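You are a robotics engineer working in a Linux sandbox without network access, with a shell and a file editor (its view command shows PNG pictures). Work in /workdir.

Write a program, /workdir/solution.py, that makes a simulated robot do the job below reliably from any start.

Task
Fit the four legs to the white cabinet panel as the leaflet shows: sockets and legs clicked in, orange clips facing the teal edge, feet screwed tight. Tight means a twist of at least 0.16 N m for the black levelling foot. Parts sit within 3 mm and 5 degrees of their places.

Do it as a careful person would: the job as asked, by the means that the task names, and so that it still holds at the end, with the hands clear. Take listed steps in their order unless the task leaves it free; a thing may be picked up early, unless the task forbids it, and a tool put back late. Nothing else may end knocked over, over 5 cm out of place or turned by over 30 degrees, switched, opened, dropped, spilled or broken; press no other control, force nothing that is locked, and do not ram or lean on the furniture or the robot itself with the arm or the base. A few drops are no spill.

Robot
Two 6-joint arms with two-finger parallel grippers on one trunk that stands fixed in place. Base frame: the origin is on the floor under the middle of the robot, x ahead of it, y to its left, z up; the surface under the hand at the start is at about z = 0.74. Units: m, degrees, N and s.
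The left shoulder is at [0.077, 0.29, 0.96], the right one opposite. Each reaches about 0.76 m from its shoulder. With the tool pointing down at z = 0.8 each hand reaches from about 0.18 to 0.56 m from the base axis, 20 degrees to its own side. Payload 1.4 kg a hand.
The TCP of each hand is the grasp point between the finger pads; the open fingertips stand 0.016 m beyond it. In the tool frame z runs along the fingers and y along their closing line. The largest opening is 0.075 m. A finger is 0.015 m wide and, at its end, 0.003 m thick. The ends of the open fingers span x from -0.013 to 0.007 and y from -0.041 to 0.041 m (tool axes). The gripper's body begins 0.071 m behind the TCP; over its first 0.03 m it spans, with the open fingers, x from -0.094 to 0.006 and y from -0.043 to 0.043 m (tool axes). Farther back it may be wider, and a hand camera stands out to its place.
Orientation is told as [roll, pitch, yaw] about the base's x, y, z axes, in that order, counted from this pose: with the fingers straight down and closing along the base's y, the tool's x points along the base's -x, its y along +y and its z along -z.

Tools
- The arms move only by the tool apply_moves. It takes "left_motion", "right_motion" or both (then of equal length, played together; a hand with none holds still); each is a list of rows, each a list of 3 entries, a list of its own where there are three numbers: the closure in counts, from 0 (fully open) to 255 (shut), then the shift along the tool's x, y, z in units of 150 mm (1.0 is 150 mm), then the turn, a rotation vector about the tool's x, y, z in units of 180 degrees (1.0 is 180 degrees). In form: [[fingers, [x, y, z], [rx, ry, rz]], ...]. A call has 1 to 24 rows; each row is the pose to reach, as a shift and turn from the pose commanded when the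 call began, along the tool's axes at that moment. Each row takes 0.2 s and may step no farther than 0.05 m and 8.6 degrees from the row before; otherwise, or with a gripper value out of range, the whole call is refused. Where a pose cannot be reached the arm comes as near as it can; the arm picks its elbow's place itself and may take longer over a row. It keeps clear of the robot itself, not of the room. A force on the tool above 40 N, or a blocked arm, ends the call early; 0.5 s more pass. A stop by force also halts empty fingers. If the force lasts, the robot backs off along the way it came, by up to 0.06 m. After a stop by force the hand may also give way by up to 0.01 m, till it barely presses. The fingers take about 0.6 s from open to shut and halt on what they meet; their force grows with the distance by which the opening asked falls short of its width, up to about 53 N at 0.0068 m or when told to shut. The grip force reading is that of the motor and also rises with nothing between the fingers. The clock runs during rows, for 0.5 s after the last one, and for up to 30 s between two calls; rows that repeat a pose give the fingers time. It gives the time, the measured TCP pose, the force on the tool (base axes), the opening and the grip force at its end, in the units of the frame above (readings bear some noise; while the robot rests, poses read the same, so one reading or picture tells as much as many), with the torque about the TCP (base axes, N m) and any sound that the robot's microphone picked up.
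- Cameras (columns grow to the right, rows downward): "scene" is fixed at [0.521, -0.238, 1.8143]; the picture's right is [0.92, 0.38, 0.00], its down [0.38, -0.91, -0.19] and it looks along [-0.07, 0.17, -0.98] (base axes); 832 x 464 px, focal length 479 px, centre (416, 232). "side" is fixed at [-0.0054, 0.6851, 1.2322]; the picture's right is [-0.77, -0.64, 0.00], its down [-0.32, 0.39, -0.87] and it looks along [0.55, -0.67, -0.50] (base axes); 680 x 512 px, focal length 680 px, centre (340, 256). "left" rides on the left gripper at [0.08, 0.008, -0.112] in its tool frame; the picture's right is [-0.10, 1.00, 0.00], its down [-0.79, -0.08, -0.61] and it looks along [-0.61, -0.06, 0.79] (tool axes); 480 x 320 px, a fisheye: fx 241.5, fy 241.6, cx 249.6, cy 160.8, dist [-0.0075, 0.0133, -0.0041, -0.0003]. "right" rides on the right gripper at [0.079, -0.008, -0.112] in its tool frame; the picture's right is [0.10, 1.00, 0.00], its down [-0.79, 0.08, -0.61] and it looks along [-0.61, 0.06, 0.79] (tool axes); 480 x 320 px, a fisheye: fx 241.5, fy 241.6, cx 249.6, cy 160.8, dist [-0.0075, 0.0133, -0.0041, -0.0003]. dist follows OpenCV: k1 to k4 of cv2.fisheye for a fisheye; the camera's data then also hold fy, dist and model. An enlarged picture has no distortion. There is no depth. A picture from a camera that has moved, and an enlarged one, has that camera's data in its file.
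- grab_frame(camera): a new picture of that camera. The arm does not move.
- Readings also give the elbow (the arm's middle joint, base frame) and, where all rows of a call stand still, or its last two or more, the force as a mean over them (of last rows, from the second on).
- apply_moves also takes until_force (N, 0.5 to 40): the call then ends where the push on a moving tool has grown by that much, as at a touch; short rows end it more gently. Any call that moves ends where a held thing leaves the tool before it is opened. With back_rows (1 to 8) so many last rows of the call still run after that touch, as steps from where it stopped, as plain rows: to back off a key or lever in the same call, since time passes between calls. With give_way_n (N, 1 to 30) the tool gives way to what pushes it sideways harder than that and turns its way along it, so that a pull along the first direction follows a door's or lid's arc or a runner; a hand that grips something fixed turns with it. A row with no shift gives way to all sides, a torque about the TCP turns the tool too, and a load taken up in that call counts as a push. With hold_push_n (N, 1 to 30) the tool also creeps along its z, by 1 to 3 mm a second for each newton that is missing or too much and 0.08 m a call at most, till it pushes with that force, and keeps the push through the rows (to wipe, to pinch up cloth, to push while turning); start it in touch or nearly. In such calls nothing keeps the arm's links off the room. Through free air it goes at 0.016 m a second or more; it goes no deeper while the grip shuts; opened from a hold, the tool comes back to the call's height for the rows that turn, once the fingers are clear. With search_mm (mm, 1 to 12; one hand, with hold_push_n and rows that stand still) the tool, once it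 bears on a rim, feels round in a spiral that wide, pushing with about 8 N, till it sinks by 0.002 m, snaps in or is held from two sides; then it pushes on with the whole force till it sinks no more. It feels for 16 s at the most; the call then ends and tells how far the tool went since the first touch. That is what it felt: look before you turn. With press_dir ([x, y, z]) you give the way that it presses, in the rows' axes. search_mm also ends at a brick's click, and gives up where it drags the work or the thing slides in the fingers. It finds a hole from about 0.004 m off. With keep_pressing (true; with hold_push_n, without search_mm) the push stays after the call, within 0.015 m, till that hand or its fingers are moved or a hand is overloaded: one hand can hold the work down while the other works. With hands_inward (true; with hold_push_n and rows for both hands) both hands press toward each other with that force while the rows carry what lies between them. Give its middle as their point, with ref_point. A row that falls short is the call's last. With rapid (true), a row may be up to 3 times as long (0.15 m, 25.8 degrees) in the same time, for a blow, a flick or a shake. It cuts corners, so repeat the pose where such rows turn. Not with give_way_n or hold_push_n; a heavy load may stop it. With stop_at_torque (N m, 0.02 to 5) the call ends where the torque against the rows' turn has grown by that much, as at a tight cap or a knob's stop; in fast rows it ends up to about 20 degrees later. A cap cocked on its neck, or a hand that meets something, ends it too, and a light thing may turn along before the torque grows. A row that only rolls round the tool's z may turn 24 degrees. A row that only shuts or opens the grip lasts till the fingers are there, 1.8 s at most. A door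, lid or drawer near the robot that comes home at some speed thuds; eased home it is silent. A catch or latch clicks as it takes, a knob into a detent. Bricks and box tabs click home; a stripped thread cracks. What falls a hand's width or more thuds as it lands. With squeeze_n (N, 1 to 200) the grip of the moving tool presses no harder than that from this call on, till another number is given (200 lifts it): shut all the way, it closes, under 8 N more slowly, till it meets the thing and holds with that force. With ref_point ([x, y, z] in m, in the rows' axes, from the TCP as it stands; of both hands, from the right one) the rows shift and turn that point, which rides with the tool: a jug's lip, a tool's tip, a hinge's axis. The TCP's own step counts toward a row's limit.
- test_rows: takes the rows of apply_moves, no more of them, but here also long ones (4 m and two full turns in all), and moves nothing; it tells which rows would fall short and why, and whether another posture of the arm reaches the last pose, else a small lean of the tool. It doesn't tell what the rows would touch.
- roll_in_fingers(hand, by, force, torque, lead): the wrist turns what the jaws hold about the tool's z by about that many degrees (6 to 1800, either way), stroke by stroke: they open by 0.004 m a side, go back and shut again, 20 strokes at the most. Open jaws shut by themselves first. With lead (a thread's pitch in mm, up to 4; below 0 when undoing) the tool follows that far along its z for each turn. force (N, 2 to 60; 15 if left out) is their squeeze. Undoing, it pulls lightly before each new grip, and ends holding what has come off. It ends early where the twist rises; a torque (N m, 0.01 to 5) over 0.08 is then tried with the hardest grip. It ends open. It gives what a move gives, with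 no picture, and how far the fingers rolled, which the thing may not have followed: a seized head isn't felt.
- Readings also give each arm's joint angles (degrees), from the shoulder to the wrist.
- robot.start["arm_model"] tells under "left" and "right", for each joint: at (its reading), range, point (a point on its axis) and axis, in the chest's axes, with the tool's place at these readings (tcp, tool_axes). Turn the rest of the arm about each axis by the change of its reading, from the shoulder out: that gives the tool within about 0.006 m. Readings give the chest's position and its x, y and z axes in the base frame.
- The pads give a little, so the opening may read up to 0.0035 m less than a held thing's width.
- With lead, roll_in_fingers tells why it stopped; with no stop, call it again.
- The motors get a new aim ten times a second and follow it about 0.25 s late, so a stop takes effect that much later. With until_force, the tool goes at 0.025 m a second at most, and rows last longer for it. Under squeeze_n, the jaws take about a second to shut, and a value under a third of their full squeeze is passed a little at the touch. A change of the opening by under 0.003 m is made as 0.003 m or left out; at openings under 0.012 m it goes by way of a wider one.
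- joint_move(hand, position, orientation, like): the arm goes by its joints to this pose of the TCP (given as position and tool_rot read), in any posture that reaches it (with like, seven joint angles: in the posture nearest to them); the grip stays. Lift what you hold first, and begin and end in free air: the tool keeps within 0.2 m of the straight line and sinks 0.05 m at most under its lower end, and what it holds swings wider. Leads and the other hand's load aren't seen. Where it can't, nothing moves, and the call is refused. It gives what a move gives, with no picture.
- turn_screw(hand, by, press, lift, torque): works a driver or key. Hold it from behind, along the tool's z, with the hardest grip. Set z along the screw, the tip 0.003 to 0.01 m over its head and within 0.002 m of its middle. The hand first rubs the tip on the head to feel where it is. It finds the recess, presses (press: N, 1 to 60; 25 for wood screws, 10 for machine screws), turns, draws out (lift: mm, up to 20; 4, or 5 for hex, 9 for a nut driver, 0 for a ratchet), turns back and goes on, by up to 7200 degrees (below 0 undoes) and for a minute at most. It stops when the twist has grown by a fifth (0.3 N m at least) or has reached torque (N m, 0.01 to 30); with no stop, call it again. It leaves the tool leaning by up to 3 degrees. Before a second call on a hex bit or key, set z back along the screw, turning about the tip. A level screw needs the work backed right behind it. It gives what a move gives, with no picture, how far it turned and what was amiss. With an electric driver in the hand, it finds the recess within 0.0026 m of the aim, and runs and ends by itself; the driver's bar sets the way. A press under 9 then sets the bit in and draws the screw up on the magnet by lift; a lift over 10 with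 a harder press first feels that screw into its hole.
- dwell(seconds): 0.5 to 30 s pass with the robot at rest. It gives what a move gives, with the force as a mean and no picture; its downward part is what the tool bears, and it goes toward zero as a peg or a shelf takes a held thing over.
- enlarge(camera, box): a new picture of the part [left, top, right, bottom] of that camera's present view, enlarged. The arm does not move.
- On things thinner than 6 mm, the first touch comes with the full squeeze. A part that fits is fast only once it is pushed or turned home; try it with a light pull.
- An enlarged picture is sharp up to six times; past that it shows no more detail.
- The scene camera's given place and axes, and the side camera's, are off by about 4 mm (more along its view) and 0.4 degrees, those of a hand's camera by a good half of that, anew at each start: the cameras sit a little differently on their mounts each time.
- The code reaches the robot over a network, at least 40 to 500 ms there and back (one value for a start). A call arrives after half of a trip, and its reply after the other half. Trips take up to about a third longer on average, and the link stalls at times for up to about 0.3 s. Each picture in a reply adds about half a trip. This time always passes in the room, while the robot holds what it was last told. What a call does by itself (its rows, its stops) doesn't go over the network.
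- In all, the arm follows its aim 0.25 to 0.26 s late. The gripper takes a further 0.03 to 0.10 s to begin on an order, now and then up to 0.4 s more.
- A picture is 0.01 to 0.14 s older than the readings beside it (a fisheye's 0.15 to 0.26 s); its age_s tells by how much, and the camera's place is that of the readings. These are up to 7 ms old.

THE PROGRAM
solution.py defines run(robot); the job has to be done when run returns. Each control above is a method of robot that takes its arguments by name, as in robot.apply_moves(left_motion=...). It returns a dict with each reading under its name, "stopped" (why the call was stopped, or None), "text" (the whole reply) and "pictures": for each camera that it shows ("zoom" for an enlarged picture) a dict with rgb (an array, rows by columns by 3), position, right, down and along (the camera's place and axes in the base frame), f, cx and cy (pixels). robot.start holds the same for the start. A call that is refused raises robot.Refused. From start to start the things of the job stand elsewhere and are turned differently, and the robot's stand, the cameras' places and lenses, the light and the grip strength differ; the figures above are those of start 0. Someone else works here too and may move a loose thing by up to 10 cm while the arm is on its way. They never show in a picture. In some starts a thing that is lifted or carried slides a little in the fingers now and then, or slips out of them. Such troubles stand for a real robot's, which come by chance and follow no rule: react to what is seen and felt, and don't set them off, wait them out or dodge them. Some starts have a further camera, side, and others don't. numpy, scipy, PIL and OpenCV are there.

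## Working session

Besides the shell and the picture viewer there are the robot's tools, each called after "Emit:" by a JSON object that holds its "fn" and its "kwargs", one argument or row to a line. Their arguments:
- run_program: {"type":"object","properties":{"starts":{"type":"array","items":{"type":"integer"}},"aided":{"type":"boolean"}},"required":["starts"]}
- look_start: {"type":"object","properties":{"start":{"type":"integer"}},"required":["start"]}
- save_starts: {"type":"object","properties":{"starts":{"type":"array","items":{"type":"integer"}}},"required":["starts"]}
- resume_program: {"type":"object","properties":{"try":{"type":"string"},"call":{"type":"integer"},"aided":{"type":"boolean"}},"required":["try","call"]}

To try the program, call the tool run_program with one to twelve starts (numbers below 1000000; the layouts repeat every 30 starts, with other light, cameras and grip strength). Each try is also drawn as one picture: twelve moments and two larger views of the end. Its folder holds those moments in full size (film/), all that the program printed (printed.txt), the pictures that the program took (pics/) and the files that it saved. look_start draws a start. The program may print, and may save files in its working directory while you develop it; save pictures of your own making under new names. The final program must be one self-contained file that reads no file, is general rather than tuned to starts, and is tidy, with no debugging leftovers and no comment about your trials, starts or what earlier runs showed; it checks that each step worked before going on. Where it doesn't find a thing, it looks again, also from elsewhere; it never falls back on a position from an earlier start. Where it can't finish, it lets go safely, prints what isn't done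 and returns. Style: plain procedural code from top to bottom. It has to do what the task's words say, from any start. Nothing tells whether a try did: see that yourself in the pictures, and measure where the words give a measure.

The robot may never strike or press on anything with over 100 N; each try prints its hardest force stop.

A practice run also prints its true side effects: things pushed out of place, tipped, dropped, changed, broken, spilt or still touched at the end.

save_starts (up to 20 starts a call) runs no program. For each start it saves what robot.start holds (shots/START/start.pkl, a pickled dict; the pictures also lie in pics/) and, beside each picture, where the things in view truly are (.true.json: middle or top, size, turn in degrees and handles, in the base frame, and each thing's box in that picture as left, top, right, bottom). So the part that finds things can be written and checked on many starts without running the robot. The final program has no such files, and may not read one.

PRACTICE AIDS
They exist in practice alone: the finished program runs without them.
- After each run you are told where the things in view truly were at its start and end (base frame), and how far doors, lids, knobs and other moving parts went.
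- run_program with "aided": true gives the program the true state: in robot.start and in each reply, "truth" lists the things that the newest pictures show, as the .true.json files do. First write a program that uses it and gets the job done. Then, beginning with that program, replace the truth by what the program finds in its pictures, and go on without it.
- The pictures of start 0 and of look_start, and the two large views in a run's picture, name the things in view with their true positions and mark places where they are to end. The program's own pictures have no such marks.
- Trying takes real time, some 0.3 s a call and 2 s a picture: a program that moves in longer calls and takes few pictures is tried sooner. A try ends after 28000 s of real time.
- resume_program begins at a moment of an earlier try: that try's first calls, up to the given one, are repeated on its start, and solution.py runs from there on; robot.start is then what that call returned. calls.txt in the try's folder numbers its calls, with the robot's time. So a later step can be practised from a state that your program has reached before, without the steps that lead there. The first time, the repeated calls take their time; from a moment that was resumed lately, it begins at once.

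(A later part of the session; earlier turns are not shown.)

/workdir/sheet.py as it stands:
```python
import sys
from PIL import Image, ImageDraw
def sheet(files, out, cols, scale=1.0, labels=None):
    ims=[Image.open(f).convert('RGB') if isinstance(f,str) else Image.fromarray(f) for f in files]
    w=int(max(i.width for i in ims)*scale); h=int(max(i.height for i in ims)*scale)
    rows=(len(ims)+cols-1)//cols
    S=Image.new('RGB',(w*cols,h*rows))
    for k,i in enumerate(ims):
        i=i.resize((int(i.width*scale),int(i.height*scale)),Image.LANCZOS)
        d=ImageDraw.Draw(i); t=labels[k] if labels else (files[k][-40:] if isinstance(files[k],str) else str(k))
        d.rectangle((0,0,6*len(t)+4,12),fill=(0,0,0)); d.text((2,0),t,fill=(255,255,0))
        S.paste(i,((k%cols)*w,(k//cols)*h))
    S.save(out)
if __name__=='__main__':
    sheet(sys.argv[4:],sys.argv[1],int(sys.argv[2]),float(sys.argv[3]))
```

View /workdir/runs/079_start326/film.png

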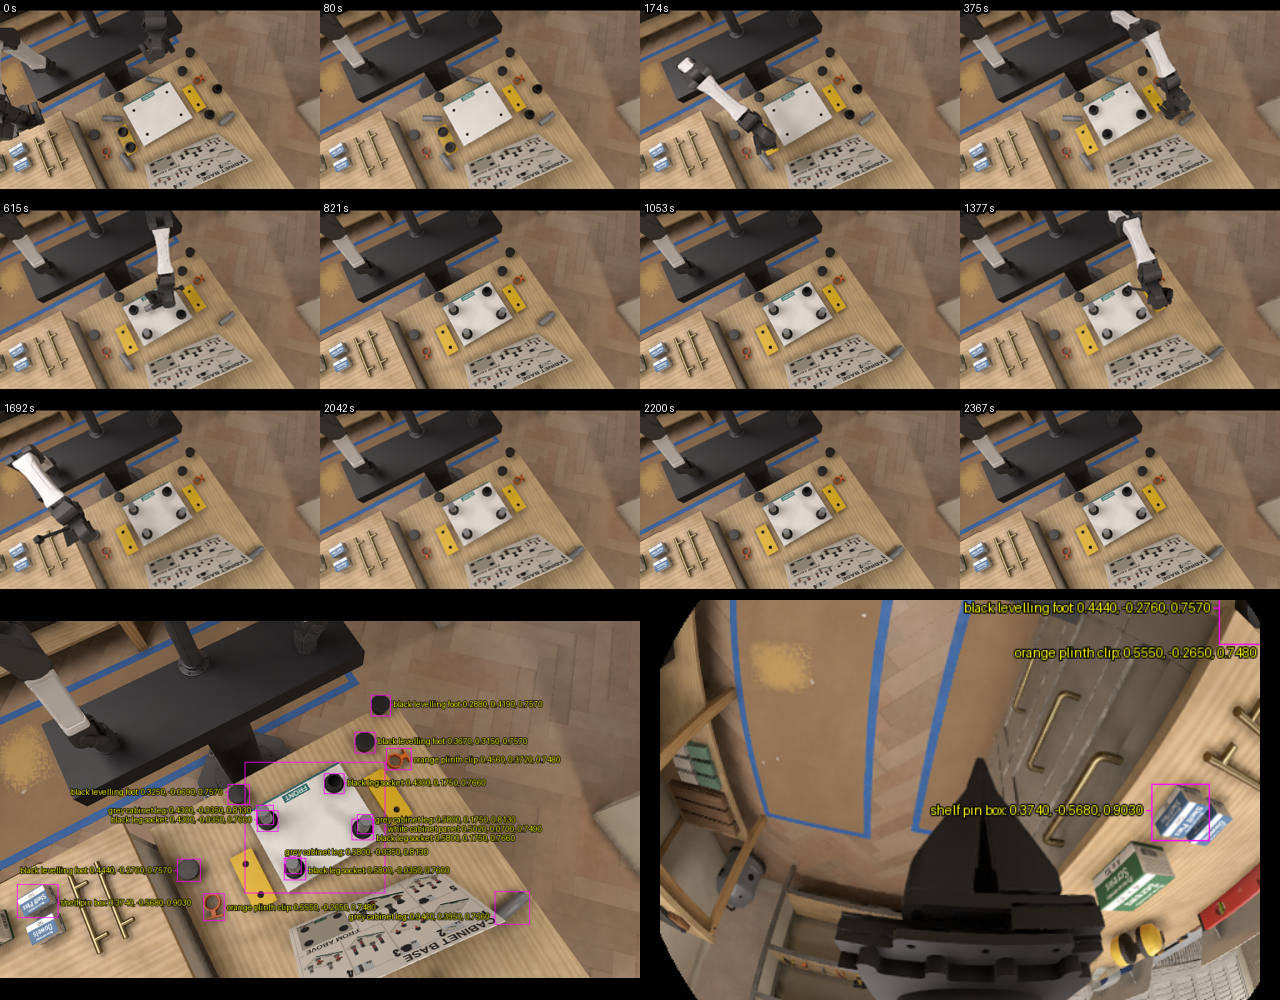

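```bash
cd /workdir; cat t76.py t77.py; cat src/d_plan.py
```

```text
import sys,re
for run in sys.argv[1:]:
    L=[l.split() for l in open('runs/%s/calls.txt'%run)]
    s=''
    for l in L:
        s+={'apply_moves':'a','enlarge':'e','dwell':'d','joint_move':'J','grab_frame':'\n%s G'%l[0]}.get(l[3],'?')
    print(run); print('\n'.join(re.sub(r'a{6,}',lambda m:'(%d)'%len(m.group()),x)[:150] for x in s.split('\n')))
import sys,glob,re
from sheet import sheet
from PIL import Image
import numpy as np
# run lo hi (calls): pictures taken by those calls
out=[];lab=[]
for spec in sys.argv[1:]:
    run,*cs=spec.split(':')
    calls=[int(l.split()[0]) for l in open('runs/%s/calls.txt'%run) if l.split()[3] in('enlarge','grab_frame')]
    fs=[f for f in sorted(glob.glob('runs/%s/pics/*.png'%run),key=lambda p:int(re.findall(r'/(\d+)_',p)[-1])) if ('zoom' in f or 'scene' in f) and '/000_' not in f]
    assert len(fs)==len(calls),(len(fs),len(calls))
    for c in cs:
        lo,hi=map(int,(c.split('-')*2)[:2]) if '-' not in c else map(int,c.split('-'))
        for k,f in zip(calls,fs):
            if lo<=k<=hi:
                i=Image.open(f).convert('RGB'); i.thumbnail((400,400)); out.append(np.array(i)); lab.append('%s c%d %s'%(run[-3:],k,f.split('/')[-1][:-4]))
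sheet(out,'o.png',5,1.0,lab)


# ---------------------------------------------------------------- keeping clear

# Balls that stand for a part in the hand: x, y, z, radius.
PART_BALLS = {
    "socket": [(0, 0, 0.02, 0.028)],
    "leg": [(0, 0, z, 0.018) for z in (0.012, 0.037, 0.063, 0.088)],
    "clip": [(0, 0, 0.008, 0.023), (0.036, -0.015, 0.008, 0.012), (0.036, 0.015, 0.008, 0.012)],
    "foot": [(0, 0, 0.02, 0.028)],
}
# Balls along the arm: the link, then x, y, z, radius.
ARM_BALLS = np.array([(2, 0, 0, 0.1, 0.045), (2, 0, 0, 0.18, 0.042), (3, 0, 0, 0, 0.042), (4, 0, 0, 0, 0.04),
                      (4, -0.036, 0, 0, 0.032), (5, 0, 0, 0.04, 0.035)])


def hand_balls(gap):
    """Balls that fill the gripper and its camera: x, y, z in the tool frame, radius, and the room it should have."""
    balls = []
    for count, z in enumerate((0.0145, 0.006, -0.006, -0.02, -0.036, -0.05), 2):
        radius = np.interp(z, (-0.055, 0.016), (0.011, 0.0015))
        front = np.interp(z, (-0.052, 0.016), (-0.094, -0.007))
        balls += [(x, side * (gap / 2 + radius), z, radius, 0.0042 - 0.08 * z)
                  for x in np.linspace(front + 1.4 * radius, 0.006 - radius, count) for side in (-1, 1)]
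    balls += [(x, side * (gap / 2 + 0.013), -0.06, 0.012, 0.008) for x in np.linspace(-0.083, -0.005, 6)
              for side in (-1, 1)]
    balls += [(x, y, -0.077, 0.016, 0.009) for x in (-0.08, -0.056, -0.032, -0.008) for y in (-0.029, 0, 0.029)]
    balls += [(x, y, -0.1, 0.016, 0.011) for x in (-0.08, -0.044, -0.008) for y in (-0.029, 0.029)]
    balls += [(x, 0, -0.125, 0.013, 0.01) for x in (0.01, 0.033, 0.056)]
    housing = box_corners((-0.008, -0.016, -0.008, 0.008, 0.016, 0.008))
    camera = carry(shift(0.086, 0, -0.117) @ spin("y", -CAMERA_TILT), housing)
    return np.array(balls + [(*corner, 0.006, 0.009) for corner in camera])


def obstacles(part=None):
    """All things but this part, which may be one that is only thought to be elsewhere."""
    own = part and part.get("was", part)
    return [thing for thing in JOB["fixtures"] + JOB["loose"] + JOB["fitted"] + [JOB["panel"]] if thing is not own]


def distance_to(things, points):
    """How far each point is from the nearest of the things, up to 0.1 m."""
    flat = points.reshape(-1, 3)
    nearest = np.full(len(flat), 0.1)
    for thing in things:
        hull = carry(thing["pose"], hull_points(thing["kind"]))
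        near = np.arange(len(flat))
        for axis in (2, 1, 0):
            values = flat[near, axis]
            near = near[(values > hull[:, axis].min() - 0.07) & (values < hull[:, axis].max() + 0.07)]
        if len(near):
            local = carry(inverse(thing["pose"]), flat[near])
            nearest[near] = np.minimum(nearest[near], distance(thing["kind"], local))
    return nearest.reshape(points.shape[:-1])


def in_sight(eye, points):
    """Which of the points nothing hides from the eye."""
    hits = [first_hit(thing["kind"], carry(inverse(thing["pose"]), eye), unit(points - eye) @ thing["pose"][:3, :3])
            for thing in JOB["fixtures"] + JOB["fitted"]]
    return np.min(np.where(np.greater(hits, 0), hits, np.inf), 0) > length(points - eye) - 0.005


def ball_places(frames, balls):
    """Where these balls of the hand and those of the arm lie, for each set of frames."""
    arm = [carry(frames[:, int(ball[0])], ball[1:4])[:, None] for ball in ARM_BALLS]
    return np.concatenate([carry(frames[:, 6], balls[:, :3])] + arm, 1)


def clearances(hand, q, balls, things):
    """For each row of motor angles, the room round each of these balls and of the arm's, and what it should be.

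    The robot guards its own body by the motors' angles, wherever the hand truly is, so both count there.
    """
    frames = true_links(hand, q)
    points = ball_places(frames, balls)
    room = np.minimum(distance_to(things, points), distance_to(BODY, ball_places(links(hand, q), balls)) - 0.003)
    for link, size in ((1, UPPER_ARM), (2, FOREARM)):
        local = carry(inverse(frames[:, link]), points[:, :len(balls)])
        local[..., 2] -= np.clip(local[..., 2], 0, size)
        room[:, :len(balls)] = np.minimum(room[:, :len(balls)], length(local) - 0.042)
    return room - np.append(balls[:, 3], ARM_BALLS[:, 4]), np.append(balls[:, 4], [0.012] * len(ARM_BALLS))


def raised(tool, up, back):
    """A tool pose, raised and drawn back along the fingers."""
    return shift(z=up) @ tool @ shift(z=-back)


def rate(hand, tools, gap, things, ways=((0, 0),), costs=0.0):
    """Add to the costs of tool poses for tight places, tight joints, a straight elbow and a wrist bent square.

    Each pose is tried raised and drawn back along the fingers by each pair of lengths in ways; inf rules it out.
    """
    flat = tools.reshape(-1, 4, 4)
    worst = np.where(np.isfinite(costs) & (tools[..., 2, 2] < 0.2), 0, np.inf).ravel()
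    for way in ways:
        alive = np.flatnonzero(np.isfinite(worst))
        q = motor_angles(hand, raised(flat[alive], *way))
        worst[alive[slack(q) < 0]] = np.inf
        alive, q = alive[slack(q) >= 0], q[slack(q) >= 0]
        room, wanted = clearances(hand, q, hand_balls(gap), things)
        ease = (room / wanted).min(1)
        cost = 6 * np.maximum(1.3 - ease, 0) ** 2 + 2 * np.maximum(1 - slack(q) / (12 * DEG), 0) ** 2
        cost += 3 * np.maximum(1 - (q[:, 2] - JOINT_LOW[2]) / (30 * DEG), 0) ** 2
        cost += np.maximum(np.abs(q[:, 4]) / (20 * DEG) - 3, 0) ** 2
        fits = (room > (0.4 - 0.04 * JOB["setbacks"]) * wanted - 0.0008).all(1)
        worst[alive] = np.maximum(worst[alive], np.where(fits, cost, np.inf))
    return costs + worst.reshape(tools.shape[:-2])


def route(hand, start, goal, gap, held, margin=0.025):
    """Waypoints from start to goal (motor angles) that keep the margin from all things, or None."""
    balls, things = hand_balls(gap), obstacles()
    if held:
        extra = np.array(PART_BALLS[held["kind"]])
        balls = np.vstack([balls, np.c_[carry(held["grip"], extra[:, :3]), extra[:, 3], extra[:, 3]]])
    ends = np.array([start, goal])
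    at_ends = clearances(hand, ends, balls, things)[0].min(1)

    def is_clear(q):
        moved = vector_of((inverse(links(hand, ends)[:, None, 6]) @ links(hand, q)[:, 6]).reshape(-1, 4, 4))
        away = (length(moved[:, :3]) + 0.1 * length(moved[:, 3:])).reshape(2, -1)
        need = np.minimum((at_ends[:, None] - 0.002 + 0.15 * away).min(0), margin)
        return clearances(hand, q, balls, things)[0].min(1) > need

    known = {}

    def is_open(first, second):
        key = first.tobytes() + second.tobytes()
        if key not in known:
            known[key] = is_clear(np.linspace(first, second, int(np.abs(second - first).max() / 0.04) + 4)[1:-1]).all()
        return known[key]

    if is_open(start, goal):
        return [goal]
    vias = [start + share * (goal - start) - (0, back, fold, 0, 0, 0) for share in (0, 0.15, 0.5, 0.85, 1)
            for back in (0.12, 0.25, 0.45, 0.7) for fold in (-0.25, 0, 0.15)]
    vias = np.vstack([vias, ends.repeat(40, 0) + JOB["chance"].normal((0, -0.2, 0, 0, 0, 0), 0.2, (80, 6))])
    vias = vias[slack(vias) > 0]
    vias = vias[is_clear(vias)]
    weights = np.array([1, 1, 1, 0.5, 0.4, 0.25])
    lengths = length((vias - start) * weights)[:, None] + length((vias[:, None] - vias) * weights) + length(
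        (vias - goal) * weights) - 0.15 * np.eye(len(vias))
    for first, second in zip(*np.unravel_index(np.argsort(lengths, axis=None), lengths.shape)):
        way = [start, vias[first], vias[second], goal]
        if all(is_open(way[k], way[k + 1]) for k in (0, 2, 1)):
            return way[1:]
        if len(known) > 400:
            break
    return None


# ---------------------------------------------------------------- choosing grips

WIDTH = {"socket": 0.044, "leg": 0.032, "clip": 0.044, "foot": 0.0556}
OPENING = {"socket": 0.060, "leg": 0.041, "clip": 0.060, "foot": 0.072}
# Bottom up, a socket is gripped like a foot, and a foot like a socket.
TWIN = {"socket": "foot", "foot": "socket"}
# Heights of a part's lower end over the panel: where it meets its hole or leg, and where it then comes to rest.
RIM = {"socket": 0.0, "leg": 0.028, "clip": 0.105, "foot": 0.105}
SEAT = {"socket": -0.012, "leg": 0.005, "clip": 0.028, "foot": 0.096}
HOVER, DRAG, ROLL = 0.045, 0.055, 0.032


def grips(kind, awkward=False):
    """Tool poses in a part's frame, by the turn about its axis and the style of grip, and what each costs.

    A style is a tilt from the axis, a height on it, and how far the tool stays short of it. A leg that the
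    hand's camera sees end on hides its own lower end.
    """
    styles = []
    for tilt in np.arange(-90, 91, 3.75 if awkward and kind != "leg" else 7.5) * DEG:
        tip = 0.008 * np.cos(tilt) + 0.007 * abs(np.sin(tilt))
        height, short = {"socket": (0.02 + tip, 0.008), "clip": (0.004 + tip, 0.008), "foot": (0.029, 0.004),
                         "leg": (0.078, 0.007)}[kind]
        end_on = np.exp(-((tilt + CAMERA_TILT) / (14 * DEG)) ** 2)
        styles.append((tilt, height, short, 4 * end_on if kind == "leg" else 0.6 * tilt**2))
        if awkward and kind != "leg" and abs(tilt) > 30 * DEG:
            styles.append((tilt, height, 0.013, 2 + 0.6 * tilt**2))
    if awkward and kind == "leg":
        styles += [(side * tilt * DEG, height, short, 300 * (short - 0.007) + 1)
                   for side in (-1, 1) for tilt in range(45, 150, 15)
                   for height in (0.015, 0.05, 0.085) for short in (0.007, 0.011, 0.0145, 0.0175, 0.02)]
    tilt, height, short, costs = np.array(styles).T
    azimuth = np.arange(0, 360, 7.5 if awkward else 10)[:, None] * DEG
    tools = shift(z=height) @ spin("z", azimuth) @ pointing(0, tilt) @ shift(z=-short)
    balls = hand_balls(WIDTH[kind] + 0.005)
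    tried = tools if kind == "clip" else tools[:1]
    fits = (distance(kind, carry(tried, balls[:, :3])) - balls[:, 3]).min(-1) > 0.0015
    return tools, np.where(fits, costs, np.inf) + 0 * azimuth


def is_upturned(part):
    return part["kind"] in TWIN and tilt_of(part["pose"]) > 125


def grips_on(part, awkward):
    """The grips that suit a part the way it lies."""
    if not is_upturned(part):
        return grips(part["kind"], awkward)
    tools, costs = grips(TWIN[part["kind"]], awkward)
    return shift(z=0.04) @ spin("x", np.pi) @ tools, np.where(tools[..., 2, 2] < -0.4, costs, np.inf)


def gripped_as(kind, tools):
    """The kind whose width and opening go with these tool poses in a part's frame."""
    return TWIN[kind] if kind in TWIN and tools[..., 2, 2].mean() > 0.25 else kind


def seat(kind, hole):
    return JOB["panel"]["pose"] @ shift(*HOLES[hole]) @ shift(z=SEAT[kind])


def strain(hand, tools, force):
    """The cost of pressing down with that force, by how far the soft joints have to be wound up.

    The robot refuses an aim that lies in its own body, even if the hand never gets there.
    """
    wound = motor_angles(hand, tools, -force * UP)
    cost = (np.abs(wound - motor_angles(hand, tools)).max(-1) / (13 * DEG)) ** 4
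    room = clearances(hand, wound.reshape(-1, 6), hand_balls(0.04)[-35:], [])[0].min(1).reshape(cost.shape)
    return np.where((slack(wound) > -2 * DEG) & (room > 0.008), np.minimum(cost, 4), 5)


def placing_costs(hand, kind, hole, tools, costs=0.0):
    """The costs of putting a part in at this hole, for tool poses given in its frame."""
    tools, top = seat(kind, hole) @ tools, RIM[kind] - SEAT[kind] + 0.03
    ways = [(up, 0) for up in np.linspace(0, top, int(top / 0.03) + 2)]
    costs = rate(hand, tools, OPENING[kind], obstacles(), ways, costs)
    return costs + (strain(hand, tools, 24) if kind == "socket" else 1 - tools[..., 2, 2] ** 2)


def way_out(kind):
    """The steps in lifting a part, each up and back along the fingers. A socket may stand in a rack."""
    return (0.018, 0) if kind == "socket" else (0.009, 0.012), (0.018, 0.03)


def picking_costs(hand, part, tools, costs=0.0, more_things=()):
    """The costs of taking a part up or putting it down, for tool poses given in its frame."""
    gap, things = OPENING[gripped_as(part["kind"], tools)], [*obstacles(part), *more_things]
    tools = part["pose"] @ tools
    costs = np.where(tools[..., 2, 2] < -0.4, costs, np.inf)
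    costs = rate(hand, tools, gap, things + [part], ((0, 0), (0, 0.02), (0, HOVER)), costs)
    return np.maximum(costs, rate(hand, tools, gap, things, way_out(part["kind"]), usable(costs)))


def usable(costs):
    return np.where(np.isinf(costs), np.inf, 0.0)


def turned_freely(kind, costs):
    """A round part may be put down with any turn about its axis; a clip should have leeway to either side."""
    if kind == "clip":
        return costs + np.isinf(np.roll(costs, 1, 0)) + np.isinf(np.roll(costs, -1, 0))
    return costs.min(0)


def free_spots(part):
    """The part in poses in which it could be put down for a new grip, at the roomiest spots near the arms."""
    kind = part["kind"]
    points = np.stack(np.meshgrid(np.arange(0.26, 0.62, 0.02), np.arange(-0.5, 0.5, 0.02), TABLE + 0.02), -1)
    points = points.reshape(-1, 3)[on_table(points.reshape(-1, 3), 0.07)]
    on_panel = np.abs(carry(inverse(JOB["panel"]["pose"]), points)[:, :2] / (0.06, 0.09)).max(1) < 1
    things = [thing for thing in obstacles(part) if thing["kind"] not in ("table", "panel")]
    room = np.where(on_panel, distance_to(things, points + 0.02 * UP), distance_to(things + [JOB["panel"]], points))
    merits = np.where(room > (0.058 if kind == "leg" else 0.046), np.minimum(room, 0.07), -np.inf)
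    merits -= 0.05 * length(points[:, :2] - (0.38, 0)) + JOB["chance"].uniform(0, 0.005, len(points))
    spots = []
    while np.isfinite(merits.max()) and len(spots) < 6:
        spots.append(points[merits.argmax()])
        merits[length(points - spots[-1]) < 0.08] = -np.inf
    tilts = (90,) if kind == "leg" else [tilt for tilt in RESTS[kind] if tilt < tilt_of(part["pose"]) + 20]
    return [{"kind": kind, "pose": resting(kind, spot, tilt, azimuth * DEG)} for spot in spots for tilt in tilts
            for azimuth in (range(0, 360, 45) if tilt or kind == "clip" else [0])]


def best_of(costs):
    """The least of the costs, with a little chance in it so that a second try goes another way, and its index."""
    costs = costs + JOB["chance"].uniform(0, 0.02 + 0.3 * JOB["setbacks"], costs.shape)
    return costs.min(), np.unravel_index(costs.argmin(), costs.shape)


def doubt_of(part):
    """The cost of a part that showed badly, or that has been missed at this place before."""
    misses = sum(length(middle(part["kind"], part["pose"]) - point) < 0.02 for point in JOB["misses"])
    return 2.4 * misses + 2.7 * (part.get("merit", 99) < 30)


def pick_options(parts, awkward):
    """Each hand on each of the parts, with the costs of its grips."""
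    options = [(hand, part, picking_costs(hand, part, *grips_on(part, awkward)) + doubt_of(part))
               for part in parts for hand in HANDS]
    return [option for option in options if np.isfinite(option[2]).any()]


def staging_plans(options, placing):
    """Plans to put one of the parts down where a better grip can be had; placing holds the costs from then on."""
    plans = []
    for hand in HANDS:
        mine = [option for option in options if option[0] == hand]
        if not mine:
            continue
        kind = mine[0][1]["kind"]
        (tools, costs), (plain_tools, plain_costs) = grips_on(mine[0][1], True), grips(kind)
        easiest = turned_freely(kind, np.min([option[2] for option in mine], 0))
        for spot in free_spots(mine[0][1]):
            level = np.abs((spot["pose"] @ tools)[..., 2, 1]) < (0.1 if tilt_of(spot["pose"]) > 60 else 0.5)
            worthwhile = level & (easiest < easiest.min() + 4)
            putting = turned_freely(kind, picking_costs(hand, spot, tools, np.where(worthwhile, 0, np.inf)))
            if np.isfinite(putting).any():
                onward = min(picking_costs(other, spot, plain_tools, plain_costs + placing[other]).min()
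                             for other in HANDS)
                onward = 4 + min(onward, 30 + tilt_of(spot["pose"]) / 10)
                plans += [{"cost": best_of(picking + putting + onward)[0], "hand": hand, "part": part, "tools": tools,
                           "costs": costs + putting, "spot": spot} for _, part, picking in mine]
    return plans


def hardship(part, more_things=()):
    """The cost of the easiest grip in which a part can be taken up."""
    return min(picking_costs(hand, part, *grips_on(part, True), more_things).min() for hand in HANDS)


def remoteness(part):
    """The cost of a part's place, by its distance from the shoulders and the grips that it leaves."""
    reach = min(length(middle(part["kind"], part["pose"]) - SHOULDER[hand]) for hand in HANDS)
    return 60 * max(reach - 0.6, 0) + min(hardship(part), 12)


def drag_ways(part):
    """The best strokes by which to draw a part to a better place, with their costs. A leg goes along or across."""
    kind, axis, present = part["kind"], part["pose"][:3, 2], remoteness(part)
    things = [thing for thing in obstacles(part) if thing["kind"] != "table"]
    strokes = np.vstack([circle(DRAG, 0, 4), circle(ROLL, 0, 2)]) if kind == "leg" else circle(DRAG, 0, 12)
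    ways = []
    for stroke in carry(spin("z", np.arctan2(axis[1], axis[0]) + np.pi / 2), strokes):
        halfway, moved = (dict(part, pose=shift(*share * stroke) @ part["pose"], was=part) for share in (0.5, 1))
        end, cost = middle(kind, moved["pose"]), remoteness(moved)
        room = distance_to(things, np.array([outline(halfway), outline(moved)])).min()
        if on_table(end, 0.025) and cost < present:
            ways.append((cost + 250 * max(0.012 - room, 0) + 2 * ~in_sight(JOB["scene_eye"], end[None])[0], stroke))
    return sorted(ways, key=lambda way: way[0])[:4]


def fingertip_poses(tips):
    """Tool poses, turned at random, with the lowest corner of the shut fingertips at these points, and that corner."""
    turns = JOB["chance"].uniform((-180, 0, -180), (180, 68, 180), (len(tips), 3)).T * DEG
    tools = shift(*tips.T) @ pointing(*turns[:2]) @ spin("z", turns[2])
    corners = FINGERTIP[carry(tools, FINGERTIP)[..., 2].argmin(1)]
    return tools @ shift(*-corners.T), corners


def drag_plans(part):
    """Plans to draw a part out of an awkward place with shut fingertips: in a clip, on a foot, behind the rest.

    A short stroke on top of a leg rolls it.
    """
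    kind, things, plans = part["kind"], obstacles(part), []
    centre, top = middle(kind, part["pose"]), outline(part)[:, 2].max()
    if kind == "leg" and not 60 < tilt_of(part["pose"]) < 120:
        return []
    for way_cost, stroke in drag_ways(part):
        way = unit(stroke)
        on_top = length(stroke) < DRAG - 0.001 or kind == "foot" and abs(part["pose"][2, 2]) > 0.9
        back = ((centre - outline(part)) @ way).max()
        behind = (0.003, 0.007) if on_top else (0, 0.012) if kind == "clip" else (back, back + 0.022)
        heights = (top + 0.004,) * 2 if on_top else (support(centre)[0] + 0.003, centre[2] + 0.003)
        tips = centre - way * JOB["chance"].uniform(*behind, (40000, 1))
        tips[:, 2] = JOB["chance"].uniform(*heights, len(tips))
        tools, corners = fingertip_poses(tips)
        near = (0.005, 0.012) if on_top else (0.03, 0)
        nearer = shift(*way * (0 if on_top or kind == "clip" else 0.005))
        for hand in HANDS:
            costs = rate(hand, tools, 0, things + [part], ((0, 0), np.divide(near, 2), near, (0.02, HOVER)),
                         np.arccos(-tools[:, 2, 2]) ** 2 + 150 * (tips[:, 2] - tips[:, 2].min()))
            for change, others in ((nearer, things + [part]), (shift(*stroke), things)):
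                costs = rate(hand, change @ tools, 0, others, ((0, 0), near), costs)
            if np.isfinite(costs).any():
                cost, index = best_of(costs)
                plans.append({"cost": 10 + (way_cost + cost) / 2, "hand": hand, "part": part, "tool": tools[index],
                              "stroke": stroke, "near": near, "fingertip": corners[index] if on_top else None})
    return plans


def clip_touches(side):
    """Tool poses in a clip's frame in which the shut fingers just touch that end of its plate, and their costs.

    From a good pose they would touch it at much the same turn even if they were a little off.
    """
    tools = fingertip_poses(JOB["chance"].uniform((0.03, 0, -0.002), (0.05, 0, 0.008), (12000, 3)))[0]
    rims = [FINGERTIP[[0, 1, 3, 2]] * (1, 1 + 90 * back, 1) - np.outer((1.2, 1.2, 0, 0), (back, 0, 0)) - back * UP
            for back in np.arange(0, 0.02, 0.002)]
    skin = np.concatenate([np.linspace(rim, np.roll(rim, 1, 0), 6)[1:] for rim in rims]).reshape(-1, 3)
    points, touches = carry(tools, skin), []
    for offset in circle(0.003, 0, 6)[:, (0, 2, 1)]:
        x, y, z = np.moveaxis(points + offset, -1, 0)
        plate = np.interp(np.hypot(x, y), (0.0365, 0.0385, 0.0422, 0.0457), (9.5, 20.8, 31.4, 28.8), right=-180) * DEG
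        touches.append(np.where((z > 0) & (z < HEIGHT["clip"]), side * np.arctan2(y, x) - plate, np.pi).min(1))
    spread = np.std(touches, 0) / DEG
    good = (spread < 2.5) & (np.max(touches, 0) < 0)
    return spin("z", -side * np.mean(touches, 0)[good]) @ tools[good], spread[good]


def plans_for(parts, kind, hole):
    """Plans for getting one of these parts to the hole, or at least nearer to it."""
    plans, placing = [], {}

    def least():
        return min((plan["cost"] for plan in plans), default=np.inf)

    for awkward in (False, True):
        if least() < 7:
            break
        tools, costs = grips(kind, awkward)
        options = pick_options([part for part in parts if not is_upturned(part)], awkward)
        if awkward and kind == "leg":
            break
        placing[awkward] = {hand: turned_freely(kind, placing_costs(hand, kind, hole, tools, usable(costs)))
                            for hand in HANDS}
        for hand, part, picking in options:
            way = length(part["pose"][:2, 3] - seat(kind, hole)[:2, 3])
            plans.append({"cost": best_of(picking + placing[awkward][hand] + way)[0], "hand": hand, "part": part,
                          "tools": tools, "costs": costs + placing[awkward][hand]})
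    if least() > 7:
        plans += staging_plans(options, placing[False])
        plans += staging_plans(pick_options(filter(is_upturned, parts), True), placing[False])
    if least() > 12:
        plans += [plan for part in parts for plan in drag_plans(part)]
    return [plan for plan in plans if np.isfinite(plan["cost"])]


def choose(kind, hole):
    """The best plan for this hole, or None. The part that would be the hardest to get at later on goes first."""
    parts = [part for part in JOB["loose"] if part["kind"] == kind]
    later = [{"kind": kind, "pose": seat(kind, other)} for other in range(len(HOLES))]
    ranks = [(hardship(part, later), part) for part in parts if doubt_of(part) < 5 and JOB["setbacks"] < 6]
    for group in [[part] for rank, part in sorted(ranks, key=lambda entry: -entry[0]) if rank > 5] + [parts]:
        plans = plans_for(group, kind, hole)
        if plans:
            return min(plans, key=lambda plan: plan["cost"])
    return None
```

```bash
cd /workdir && python t76.py 079_start326 | head -20; python t76.py 079_start329 | head -24; grep -n "^def " src/e_job.py | sed -n 20,45p
```

```text
079_start326
JJ
3 GeeeeaadeadeadeadeadeadeadeaadeadeadeaaJaadeadeadeadeadeadeadeadeadeadeaJ
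76 Geeeeaadae(8)eadee(25)J
125 Geeeeadae(8)eadee(9)J
157 Geeeeaade(6)eadee(10)J
188 Geeeeade(9)eadee(11)J
222 Geeeeaaade(6)eaadeee(10)Jaaade(9)J
271 GeeeeaadeaaJaadae(7)de(7)Jade(6)eadeeee(9)de(9)J
342 Geeeeaade(6)dee(10)de(8)eaadeee(10)de(8)J
408 Geeeeadae(12)J
430 GeeeeaadeaJadeadeaaJadeaadeadeaaJaadeaaJaadeaadeaJaddeaJaadeaadeaJadeaJ
501 GeeeeaadeaadeaJadeadeaJadeaJadeaJadeadeaJadeaJadeaJadeaJadeaJadeaJaadeaaJ
574 GeeeeadeaJadeadeaaJadeadeaadeadeaJaadeaaJaadeadeaJadeadeaJadeaJadeaJadeaJ
647 GeeeeadeaJaadeadeaJadeaddeaJadeaJadeaJaadeaaJaddeadeadeaJadeadeaJadeaadeaaJ
722 GeeeeadeaJadeadeaaJaddeaadeaaJaadeaaJadeaJadeadeaJadeaJadeadeaJadeaJadeaJadeaadeaadeadeaJ
811 GeeeeadeaJadeaJaadeaaJadeaadeaaJadeaJaadeaadeaJadeaJadeaJaadeadeaJadeaJadeaJaadeaaJ
894 GeeeeadeaJadeadeaJadeadeaadeaJadeadeaaJadeaJadeadeadeadeaaJadeadeaJ
961 GeeeeadeaJadeaJaadeaaJadeadeaadeaadeaaJaadeaaJadeaJadeaJaadaeaaJ
1025 Geeee
079_start329
JJ
3 GeeeeaadeadeaadeadeadeadeadeadeadeadeaJaadeadeaadeadeadeadeadeadeadeadeaJ
76 Geeeeaadae(6)eadee(11)J
109 Geeeeadae(7)eadee(8)J
139 Geeeeade(7)eadee(12)J
172 Geeeeade(7)eadee(11)J
204 Geeeeaadeaaaaaeaadeeee(12)Jaade(9)J
253 Geeeeade(9)dee(6)Jaaddae(6)eaadeee(9)Jaade(8)J
322 GeeeeaadeaaJ
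334 Geeeeade(7)deaaaaadeaaaaJaaaJ
367 Geeeeadaeaaaaaeaadeeee(9)de(7)J
408 Geeee
413 Geeee
418 Geeee
423 Geeee
428 Geeeeaaaade(13)J
453 Geeeeadeade(14)J
479 GeeeeadeaJaadeadeadeaJaadeadeaJadeaJaadeaaJadeadeadeaJadeadeaJaadeadeaJ
550 GeeeeadeadaeaJ
564 GeeeeadeaJaaadeaaJadeaJadeadeadeaJadeaJaadeaaJadeaJaadeaaJadeaJaadeadeaaJadeadeaJ
645 GeeeeadeaJadeadeaJaadeaaJadeaJaadeaadeadeadeaJadeaJadeadeaJadeaadeaadeaJadeaJ
722 GeeeeadeaJadeadeaJaadeaaJadeadeaJaadeadeadeadeadeaJaadeaadeaJadeadeaJ
791 Geeee
194:def calibrate(hand):
217:def look_at(hand, part):
231:def held_part(hand):
236:def view_in_hand(hand, points):
243:def look_in_hand(hand):
277:def stack_at(hole):
281:def look_at_panel(hand, hole):
303:def see_fitted(view, part, poses, spread):
318:def top_of(part):
322:def look_at_hole(hand, hole):
335:def look_at_clip(hand, clip):
346:def look_over(points, hands=HANDS):
360:def search(kind):
384:def approach(hand, part, tool, gap):
395:def squared_up(grip):
402:def pick(hand, part, tools, costs):
439:def put_down(hand, wished=()):
468:def set_loose(hand):
478:def drag(hand, part, tool, stroke, near, fingertip):
499:def insert(hand, hole):
533:def lean_on(hand, tool, force):
540:def enters(hand, tool):
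553:def sinks(hand, tool, snaps):
568:def stays_in(hand, tool, rim, snaps):
577:def press(hand, tool, snaps, fingertip=None):
593:def reach_for(part, tools, costs, gap, ways=((0.008, 0), (0.05, 0))):
```

```bash
cd /workdir && awk '/^def look_at_panel/,/^def enters/' src/e_job.py
```

```text
def look_at_panel(hand, hole):
    """A picture of a hole and what stands in it, and how far the panel is off as this arm sees it from here.

    Where the hand hides the edges round the hole, a wider picture is taken.
    """
    panel = JOB["panel"]["pose"]
    for radius in (0.09, 0.22):
        marks = np.vstack([circle(radius, 0, 8), 0.13 * UP * bool(stack_at(hole))])
        view = hand_view(hand, carry(panel, HOLES[hole] + marks))
        view["plain"] = False
        if ARM[hand]["held"]:
            view["hidden"].append(project(view, outline(held_part(hand))))
        hide(view, JOB["loose"] + JOB["fitted"])
        seen = fit(view, "panel", panel, (0.005, 0.005, 0.002, 0.015, 0.015, 0.03),
                   (0.01, 0.007, 0.005, 0.003, 0.002, 0.001))
        if seen["outline"] > 20:
            break
    if (1 - seen["share"]) * seen["outline"] > 4 + 0.2 * seen["outline"]:
        raise Setback("the panel is not where it was")
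    return view, seen["pose"] @ inverse(panel)


def see_fitted(view, part, poses, spread):
    """The best fit of a fitted part from these guesses. One that is missing before it is fast is struck off."""
    hide(view, [other for other in JOB["loose"] + JOB["fitted"]
                if other.get("hole") != part["hole"] or other["kind"] != part["kind"] and top_of(other) > top_of(part)])
    seen = max((fit(view, part["kind"], pose, spread, (0.006, 0.004, 0.003, 0.002, 0.001, 0.001)) for pose in poses),
               key=lambda trial: trial["merit"])
    aside = carry(inverse(poses[0]), middle(part["kind"], seen["pose"]))[:2]
    if seen["outline"] > (45 if part["fast"] else 20) and seen["share"] < 0.55 or length(aside) > 0.007:
        part["doubts"] += 1
        if part["doubts"] > 1 and not part["fast"]:
            JOB["fitted"] = [other for other in JOB["fitted"] if other is not part]
        raise Setback(f"the {part['kind']} does not stand in its place")
    return seen


def top_of(part):
    return SEAT[part["kind"]] + HEIGHT[part["kind"]]


def look_at_hole(hand, hole):
    """How far the panel is off as this arm sees it from here, and how far the hole or the top of what stands in it."""
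    view, change = look_at_panel(hand, hole)
    point = carry(JOB["panel"]["pose"], HOLES[hole])
    found = carry(change, point)
    if stack_at(hole):
        part = max(stack_at(hole), key=top_of)
        spread = (0.001, 0.001, 0.001, 0.02, 0.02, 0.01) if part["fast"] else (0.002, 0.002, 0.006, 0.05, 0.05, 0.01)
        seen = see_fitted(view, part, [change @ part["pose"]], spread)["pose"]
        point, found = (carry(pose, HEIGHT[part["kind"]] * UP) for pose in (part["pose"], seen))
    return change, shift(*found) @ spin("z", heading(change)) @ shift(*-point)


def look_at_clip(hand, clip):
    """See which way a fitted clip faces. Returns whether it showed well enough."""
    view, change = look_at_panel(hand, clip["hole"])
    guesses = change @ clip["pose"] @ spin("z", np.arange(0, 360, 12) * DEG)
    seen = see_fitted(view, clip, guesses, (0.001, 0.001, 0.003, 0.02, 0.02, 0.2))
    if seen["outline"] < 60 or seen["share"] < 0.7:
        return False
    clip["pose"] = clip["pose"] @ spin("z", heading(inverse(guesses[0]) @ seen["pose"]))
    return True


def look_over(points, hands=HANDS):
    """Take a hand to where its camera best sees these points. Returns which hand, or None."""
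    options = []
    for hand in hands:
        for tool in viewpoints(hand, points, 16):
            eye = carry(tool, ARM[hand]["camera"][:3, 3])
            options.append((in_sight(eye, points).mean() - length(eye - points.mean(0)), hand, tool))
    if not options:
        return None
    _, hand, tool = max(options, key=lambda option: option[0])
    travel(hand, tool, margin=0.04)
    return hand


def search(kind):
    """Look over the table with the hands' cameras, first where the scene camera is blind, till such a part is found."""
    patch = np.stack(np.meshgrid(*[np.linspace(-0.08, 0.08, 5)] * 2, 0.0), -1).reshape(-1, 3)
    points = np.stack(np.meshgrid(np.arange(0.15, 0.81, 0.02), np.arange(-0.6, 0.6, 0.02), TABLE + 0.02), -1)
    points = points.reshape(-1, 3)[on_table(points.reshape(-1, 3), 0.01)]
    points = points[[not any(covers(thing, point) for thing in obstacles()) for point in points]]
    blind = ~in_sight(JOB["scene_eye"], points - (0.02, 0, 0)) | ~in_sight(JOB["scene_eye"], points + (0.02, 0, 0))
    needs = 1.0 + 5 * blind + JOB["chance"].uniform(0, JOB["setbacks"], len(points))
    near = np.abs(points[:, None] - points).max(-1) < 0.085
    while needs.sum() > 30:
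        index = np.argmax(near @ needs)
        needs[near[index]] = 0
        hand = look_over(points[near[index]])
        if hand:
            view = hand_view(hand, points[index] + 1.5 * patch)
            found = [dict(part, hidden=True) for part in parts_in(view, screens() + JOB["loose"])
                     if part["kind"] == kind and part["share"] > 0.78]
            JOB["loose"] += found
            if found:
                return


# ---------------------------------------------------------------- handling loose parts

def approach(hand, part, tool, gap):
    """Go to this pose near a loose part and find the part anew; if it is hidden from there, look on the way."""
    points = outline(part)
    hidden = in_sight(carry(tool, ARM[hand]["camera"][:3, 3]), points + 0.012 * UP).mean() < 0.6
    if hidden and look_over(points, [hand]):
        look_at(hand, part)
    travel(hand, tool, gap)
    if not hidden:
        look_at(hand, part)


def squared_up(grip):
    """A part's pose in the tool frame once the closing fingers have laid its axis midway between them."""
    x, y, z = grip[:3, 2]
    grip = (spin("x", np.arcsin(y) * np.sign(z)) if abs(z) > 0.7 else spin("z", -np.arcsin(y) * np.sign(x))) @ grip
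    return shift(y=-grip[1, 3]) @ grip


def pick(hand, part, tools, costs):
    """Take the part with the best of these grips, as seen from close by. Returns whether one of them fits."""
    kind, like, looked = part["kind"], gripped_as(part["kind"], tools), False
    for _ in range(4):
        turns = apart(tool_pose(hand), part["pose"] @ tools)[1]
        cost, index = best_of(picking_costs(hand, part, tools, costs) + 8 * looked * np.minimum(turns, 0.5))
        if np.isinf(cost):
            return False
        tool = part["pose"] @ tools[index]
        if looked and turns[index] < 15 * DEG:
            break
        approach(hand, part, tool @ shift(z=-HOVER), OPENING[like])
        looked = True
    else:
        raise Setback(f"the {kind} does not lie still")
    JOB["misses"].append(middle(kind, part["pose"]))
    if apart(tool_pose(hand), tool @ shift(z=-HOVER))[1] > 3 * DEG:
        steer(hand, tool @ shift(z=-HOVER), 0.005)
    if kind == "clip":
        tool = shift(z=-0.002) @ tool
    steer(hand, tool @ shift(z=-0.02), 0.002)
    steer(hand, tool, 0.0015)
    grip = inverse(tool_pose(hand)) @ part["pose"]
    set_fingers(hand, 0)
    if not sits_well(hand, like):
        set_fingers(hand, FULL_GAP if gap_of(hand) > WIDTH[like] else OPENING[like])
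        steer(hand, tool @ shift(z=-HOVER), 0.01)
        raise Setback(f"the fingers missed the {kind}")
    JOB["misses"].pop()
    ARM[hand]["held"] = {"kind": kind, "like": like, "grip": squared_up(grip), "from": part["pose"]}
    JOB["loose"] = [other for other in JOB["loose"] if other is not part]
    for way in way_out(kind):
        steer(hand, raised(tool, *way), 0.008)
    check_grip(hand)
    return True


def put_down(hand, wished=()):
    """Put the held part down as wished, or else where the hand has room, if need be from just above that place."""
    held = ARM[hand]["held"]
    kind = held["kind"]
    spots = [*wished, *(spot["pose"] for spot in free_spots({"kind": kind, "pose": held["from"]}))]
    if not any(covers(thing, held["from"][:3, 3]) for thing in JOB["fitted"]):
        spots.append(held["from"])
    turns = spin("z", np.arange(0, 1 if kind == "clip" else 360, 5) * DEG)
    rounds = [(0, 0.5 + 0.3 * JOB["setbacks"])] * (not wished) + [(above, np.inf) for above in (0, 0.005, 0.012, 0.025)]
    for above, bar, pose in ((above, bar, pose) for above, bar in rounds for pose in spots):
        release = shift(z=above) @ pose
        cost, index = best_of(picking_costs(hand, {"kind": kind, "pose": release}, turns @ inverse(held["grip"])))
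        if cost < bar:
            break
    else:
        raise Setback(f"there is no place to put the {kind} down")
    (near, clear), planned = way_out(kind), release @ turns[index] @ inverse(held["grip"])
    travel(hand, raised(planned, *clear))
    look_in_hand(hand)
    tool = release @ turns[index] @ inverse(held["grip"])
    if apart(planned, tool)[1] > 25 * DEG:
        raise Setback(f"the {kind} has swung round in the fingers")
    steer(hand, raised(tool, *near), 0.003)
    steer(hand, shift(z=-0.002) @ tool, 0.004)
    let_go(hand)
    JOB["loose"].append({"kind": kind, "pose": pose})
    steer(hand, tool @ shift(z=-HOVER), 0.01)


def set_loose(hand):
    """With no better way to be rid of a part, lower it straight down as far as there is room, and let go."""
    drops, things = shift(z=-np.arange(0.005, 0.4, 0.005)), obstacles()
    tools, room = drops @ tool_pose(hand), distance_to(things, carry(drops, outline(held_part(hand)))).min(1)
    count = np.argmax(np.isinf(rate(hand, tools, gap_of(hand), things)) | (room < 0.003))
    if count:
        drive(hand, motor_angles(hand, tools[:count]), rest=2)
    let_go(hand)


def drag(hand, part, tool, stroke, near, fingertip):
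    """Draw a part along the table with the shut fingertips; where one is given, that corner bears on its top."""
    before = middle(part["kind"], part["pose"])
    approach(hand, part, raised(tool, 0.02, HOVER), 0)
    tool = shift(*(middle(part["kind"], part["pose"]) - before)[:2]) @ tool
    steer(hand, raised(tool, *near), 0.002)
    steer(hand, tool, 0.002)
    for step in np.linspace(0, stroke, 5):
        pulled = shift(*step) @ tool
        if fingertip is None:
            steer(hand, shift(*0.2 * step) @ pulled, 0.005)
        else:
            force = 4 * (0.3 * unit(stroke) - UP)
            move(hand, [motor_angles(hand, shift(z=-0.005) @ pulled, force, fingertip)], 0.2, rest=1)
    part.update(pose=shift(*stroke) @ part["pose"], hidden=False)
    relax(hand)
    steer(hand, raised(pulled, *near))


# ---------------------------------------------------------------- fitting

def insert(hand, hole):
    """Put the held part in at this hole, or on what stands there, and let go of it."""
    held, snaps = ARM[hand]["held"], JOB["snaps"]
    kind = held["kind"]
    top = RIM[kind] - SEAT[kind]
    turns = spin("z", np.arange(0, 1 if kind == "clip" else 360, 5) * DEG)
    look_in_hand(hand)
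    for attempt in range(3):
        tools = turns @ inverse(held["grip"])
        cost, index = best_of(placing_costs(hand, kind, hole, tools))
        if np.isinf(cost) or not sits_well(hand, kind):
            break
        travel(hand, shift(z=top + 0.03) @ seat(kind, hole) @ tools[index])
        look_in_hand(hand)
        tool = turns[index] @ inverse(held["grip"])
        swing = apart(tool, tools[index])[1]
        cramped = swing > 2 * DEG and np.isinf(placing_costs(hand, kind, hole, tool[None])[0])
        if swing > 25 * DEG or cramped or not sits_well(hand, kind):
            continue
        tool = look_at_hole(hand, hole)[1] @ seat(kind, hole) @ tool
        for peck in range(5 + 3 * attempt):
            rim = shift(*0.0014 * np.sqrt(peck) * spin("z", 2.4 * peck + attempt)[:2, 0], top) @ tool
            if enters(hand, rim) and sinks(hand, tool, snaps) or stays_in(hand, tool, rim, snaps):
                relax(hand)
                JOB["fitted"].append({"kind": kind, "pose": seat(kind, hole), "hole": hole, "doubts": 0,
                                      "presses": 0, "turned": 0.0, "fast": JOB["snaps"] > snaps})
                let_go(hand)
                steer(hand, shift(z=top + 0.03) @ tool, 0.012)
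                return
        steer(hand, shift(z=top + 0.03) @ tool, 0.01)
        check_grip(hand)
    raise Setback(f"the {kind} does not go in")


def lean_on(hand, tool, force):
    """From about this pose, push down with that force. Returns how far below the pose the tool gets."""
    lag = ARM[hand]["aim"] - motor_angles(hand, tool)
    drive(hand, lag + pushing(hand, tool, (0, force)), 0.6, rest=2)
    return tool[2, 3] - tool_pose(hand)[2, 3]


def enters(hand, tool):
```

```bash
cd /workdir && python t77.py 079_start326:408-440 && sed -n 405,432p runs/079_start326/calls.txt | cut -c1-200; ls runs/079_start326
```

```text
405 814.2 s apply_moves
406 819.6 s apply_moves
407 820.5 s joint_move
408 820.7 s grab_frame
409 823.1 s enlarge
410 823.4 s enlarge
411 823.7 s enlarge
412 824.0 s enlarge
413 836.8 s apply_moves
414 838.0 s dwell
415 839.9 s apply_moves
416 840.2 s enlarge
417 842.4 s apply_moves
418 844.5 s apply_moves
419 846.5 s apply_moves
420 848.2 s apply_moves
421 849.9 s apply_moves
422 851.6 s apply_moves
423 853.5 s apply_moves
424 855.4 s apply_moves
425 858.1 s apply_moves
426 859.2 s apply_moves
427 860.9 s apply_moves
428 865.8 s apply_moves
429 866.7 s joint_move
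430 866.9 s grab_frame
431 869.1 s enlarge
432 869.5 s enlarge
calls.txt
film
film.png
pics
printed.txt
solution.py
```

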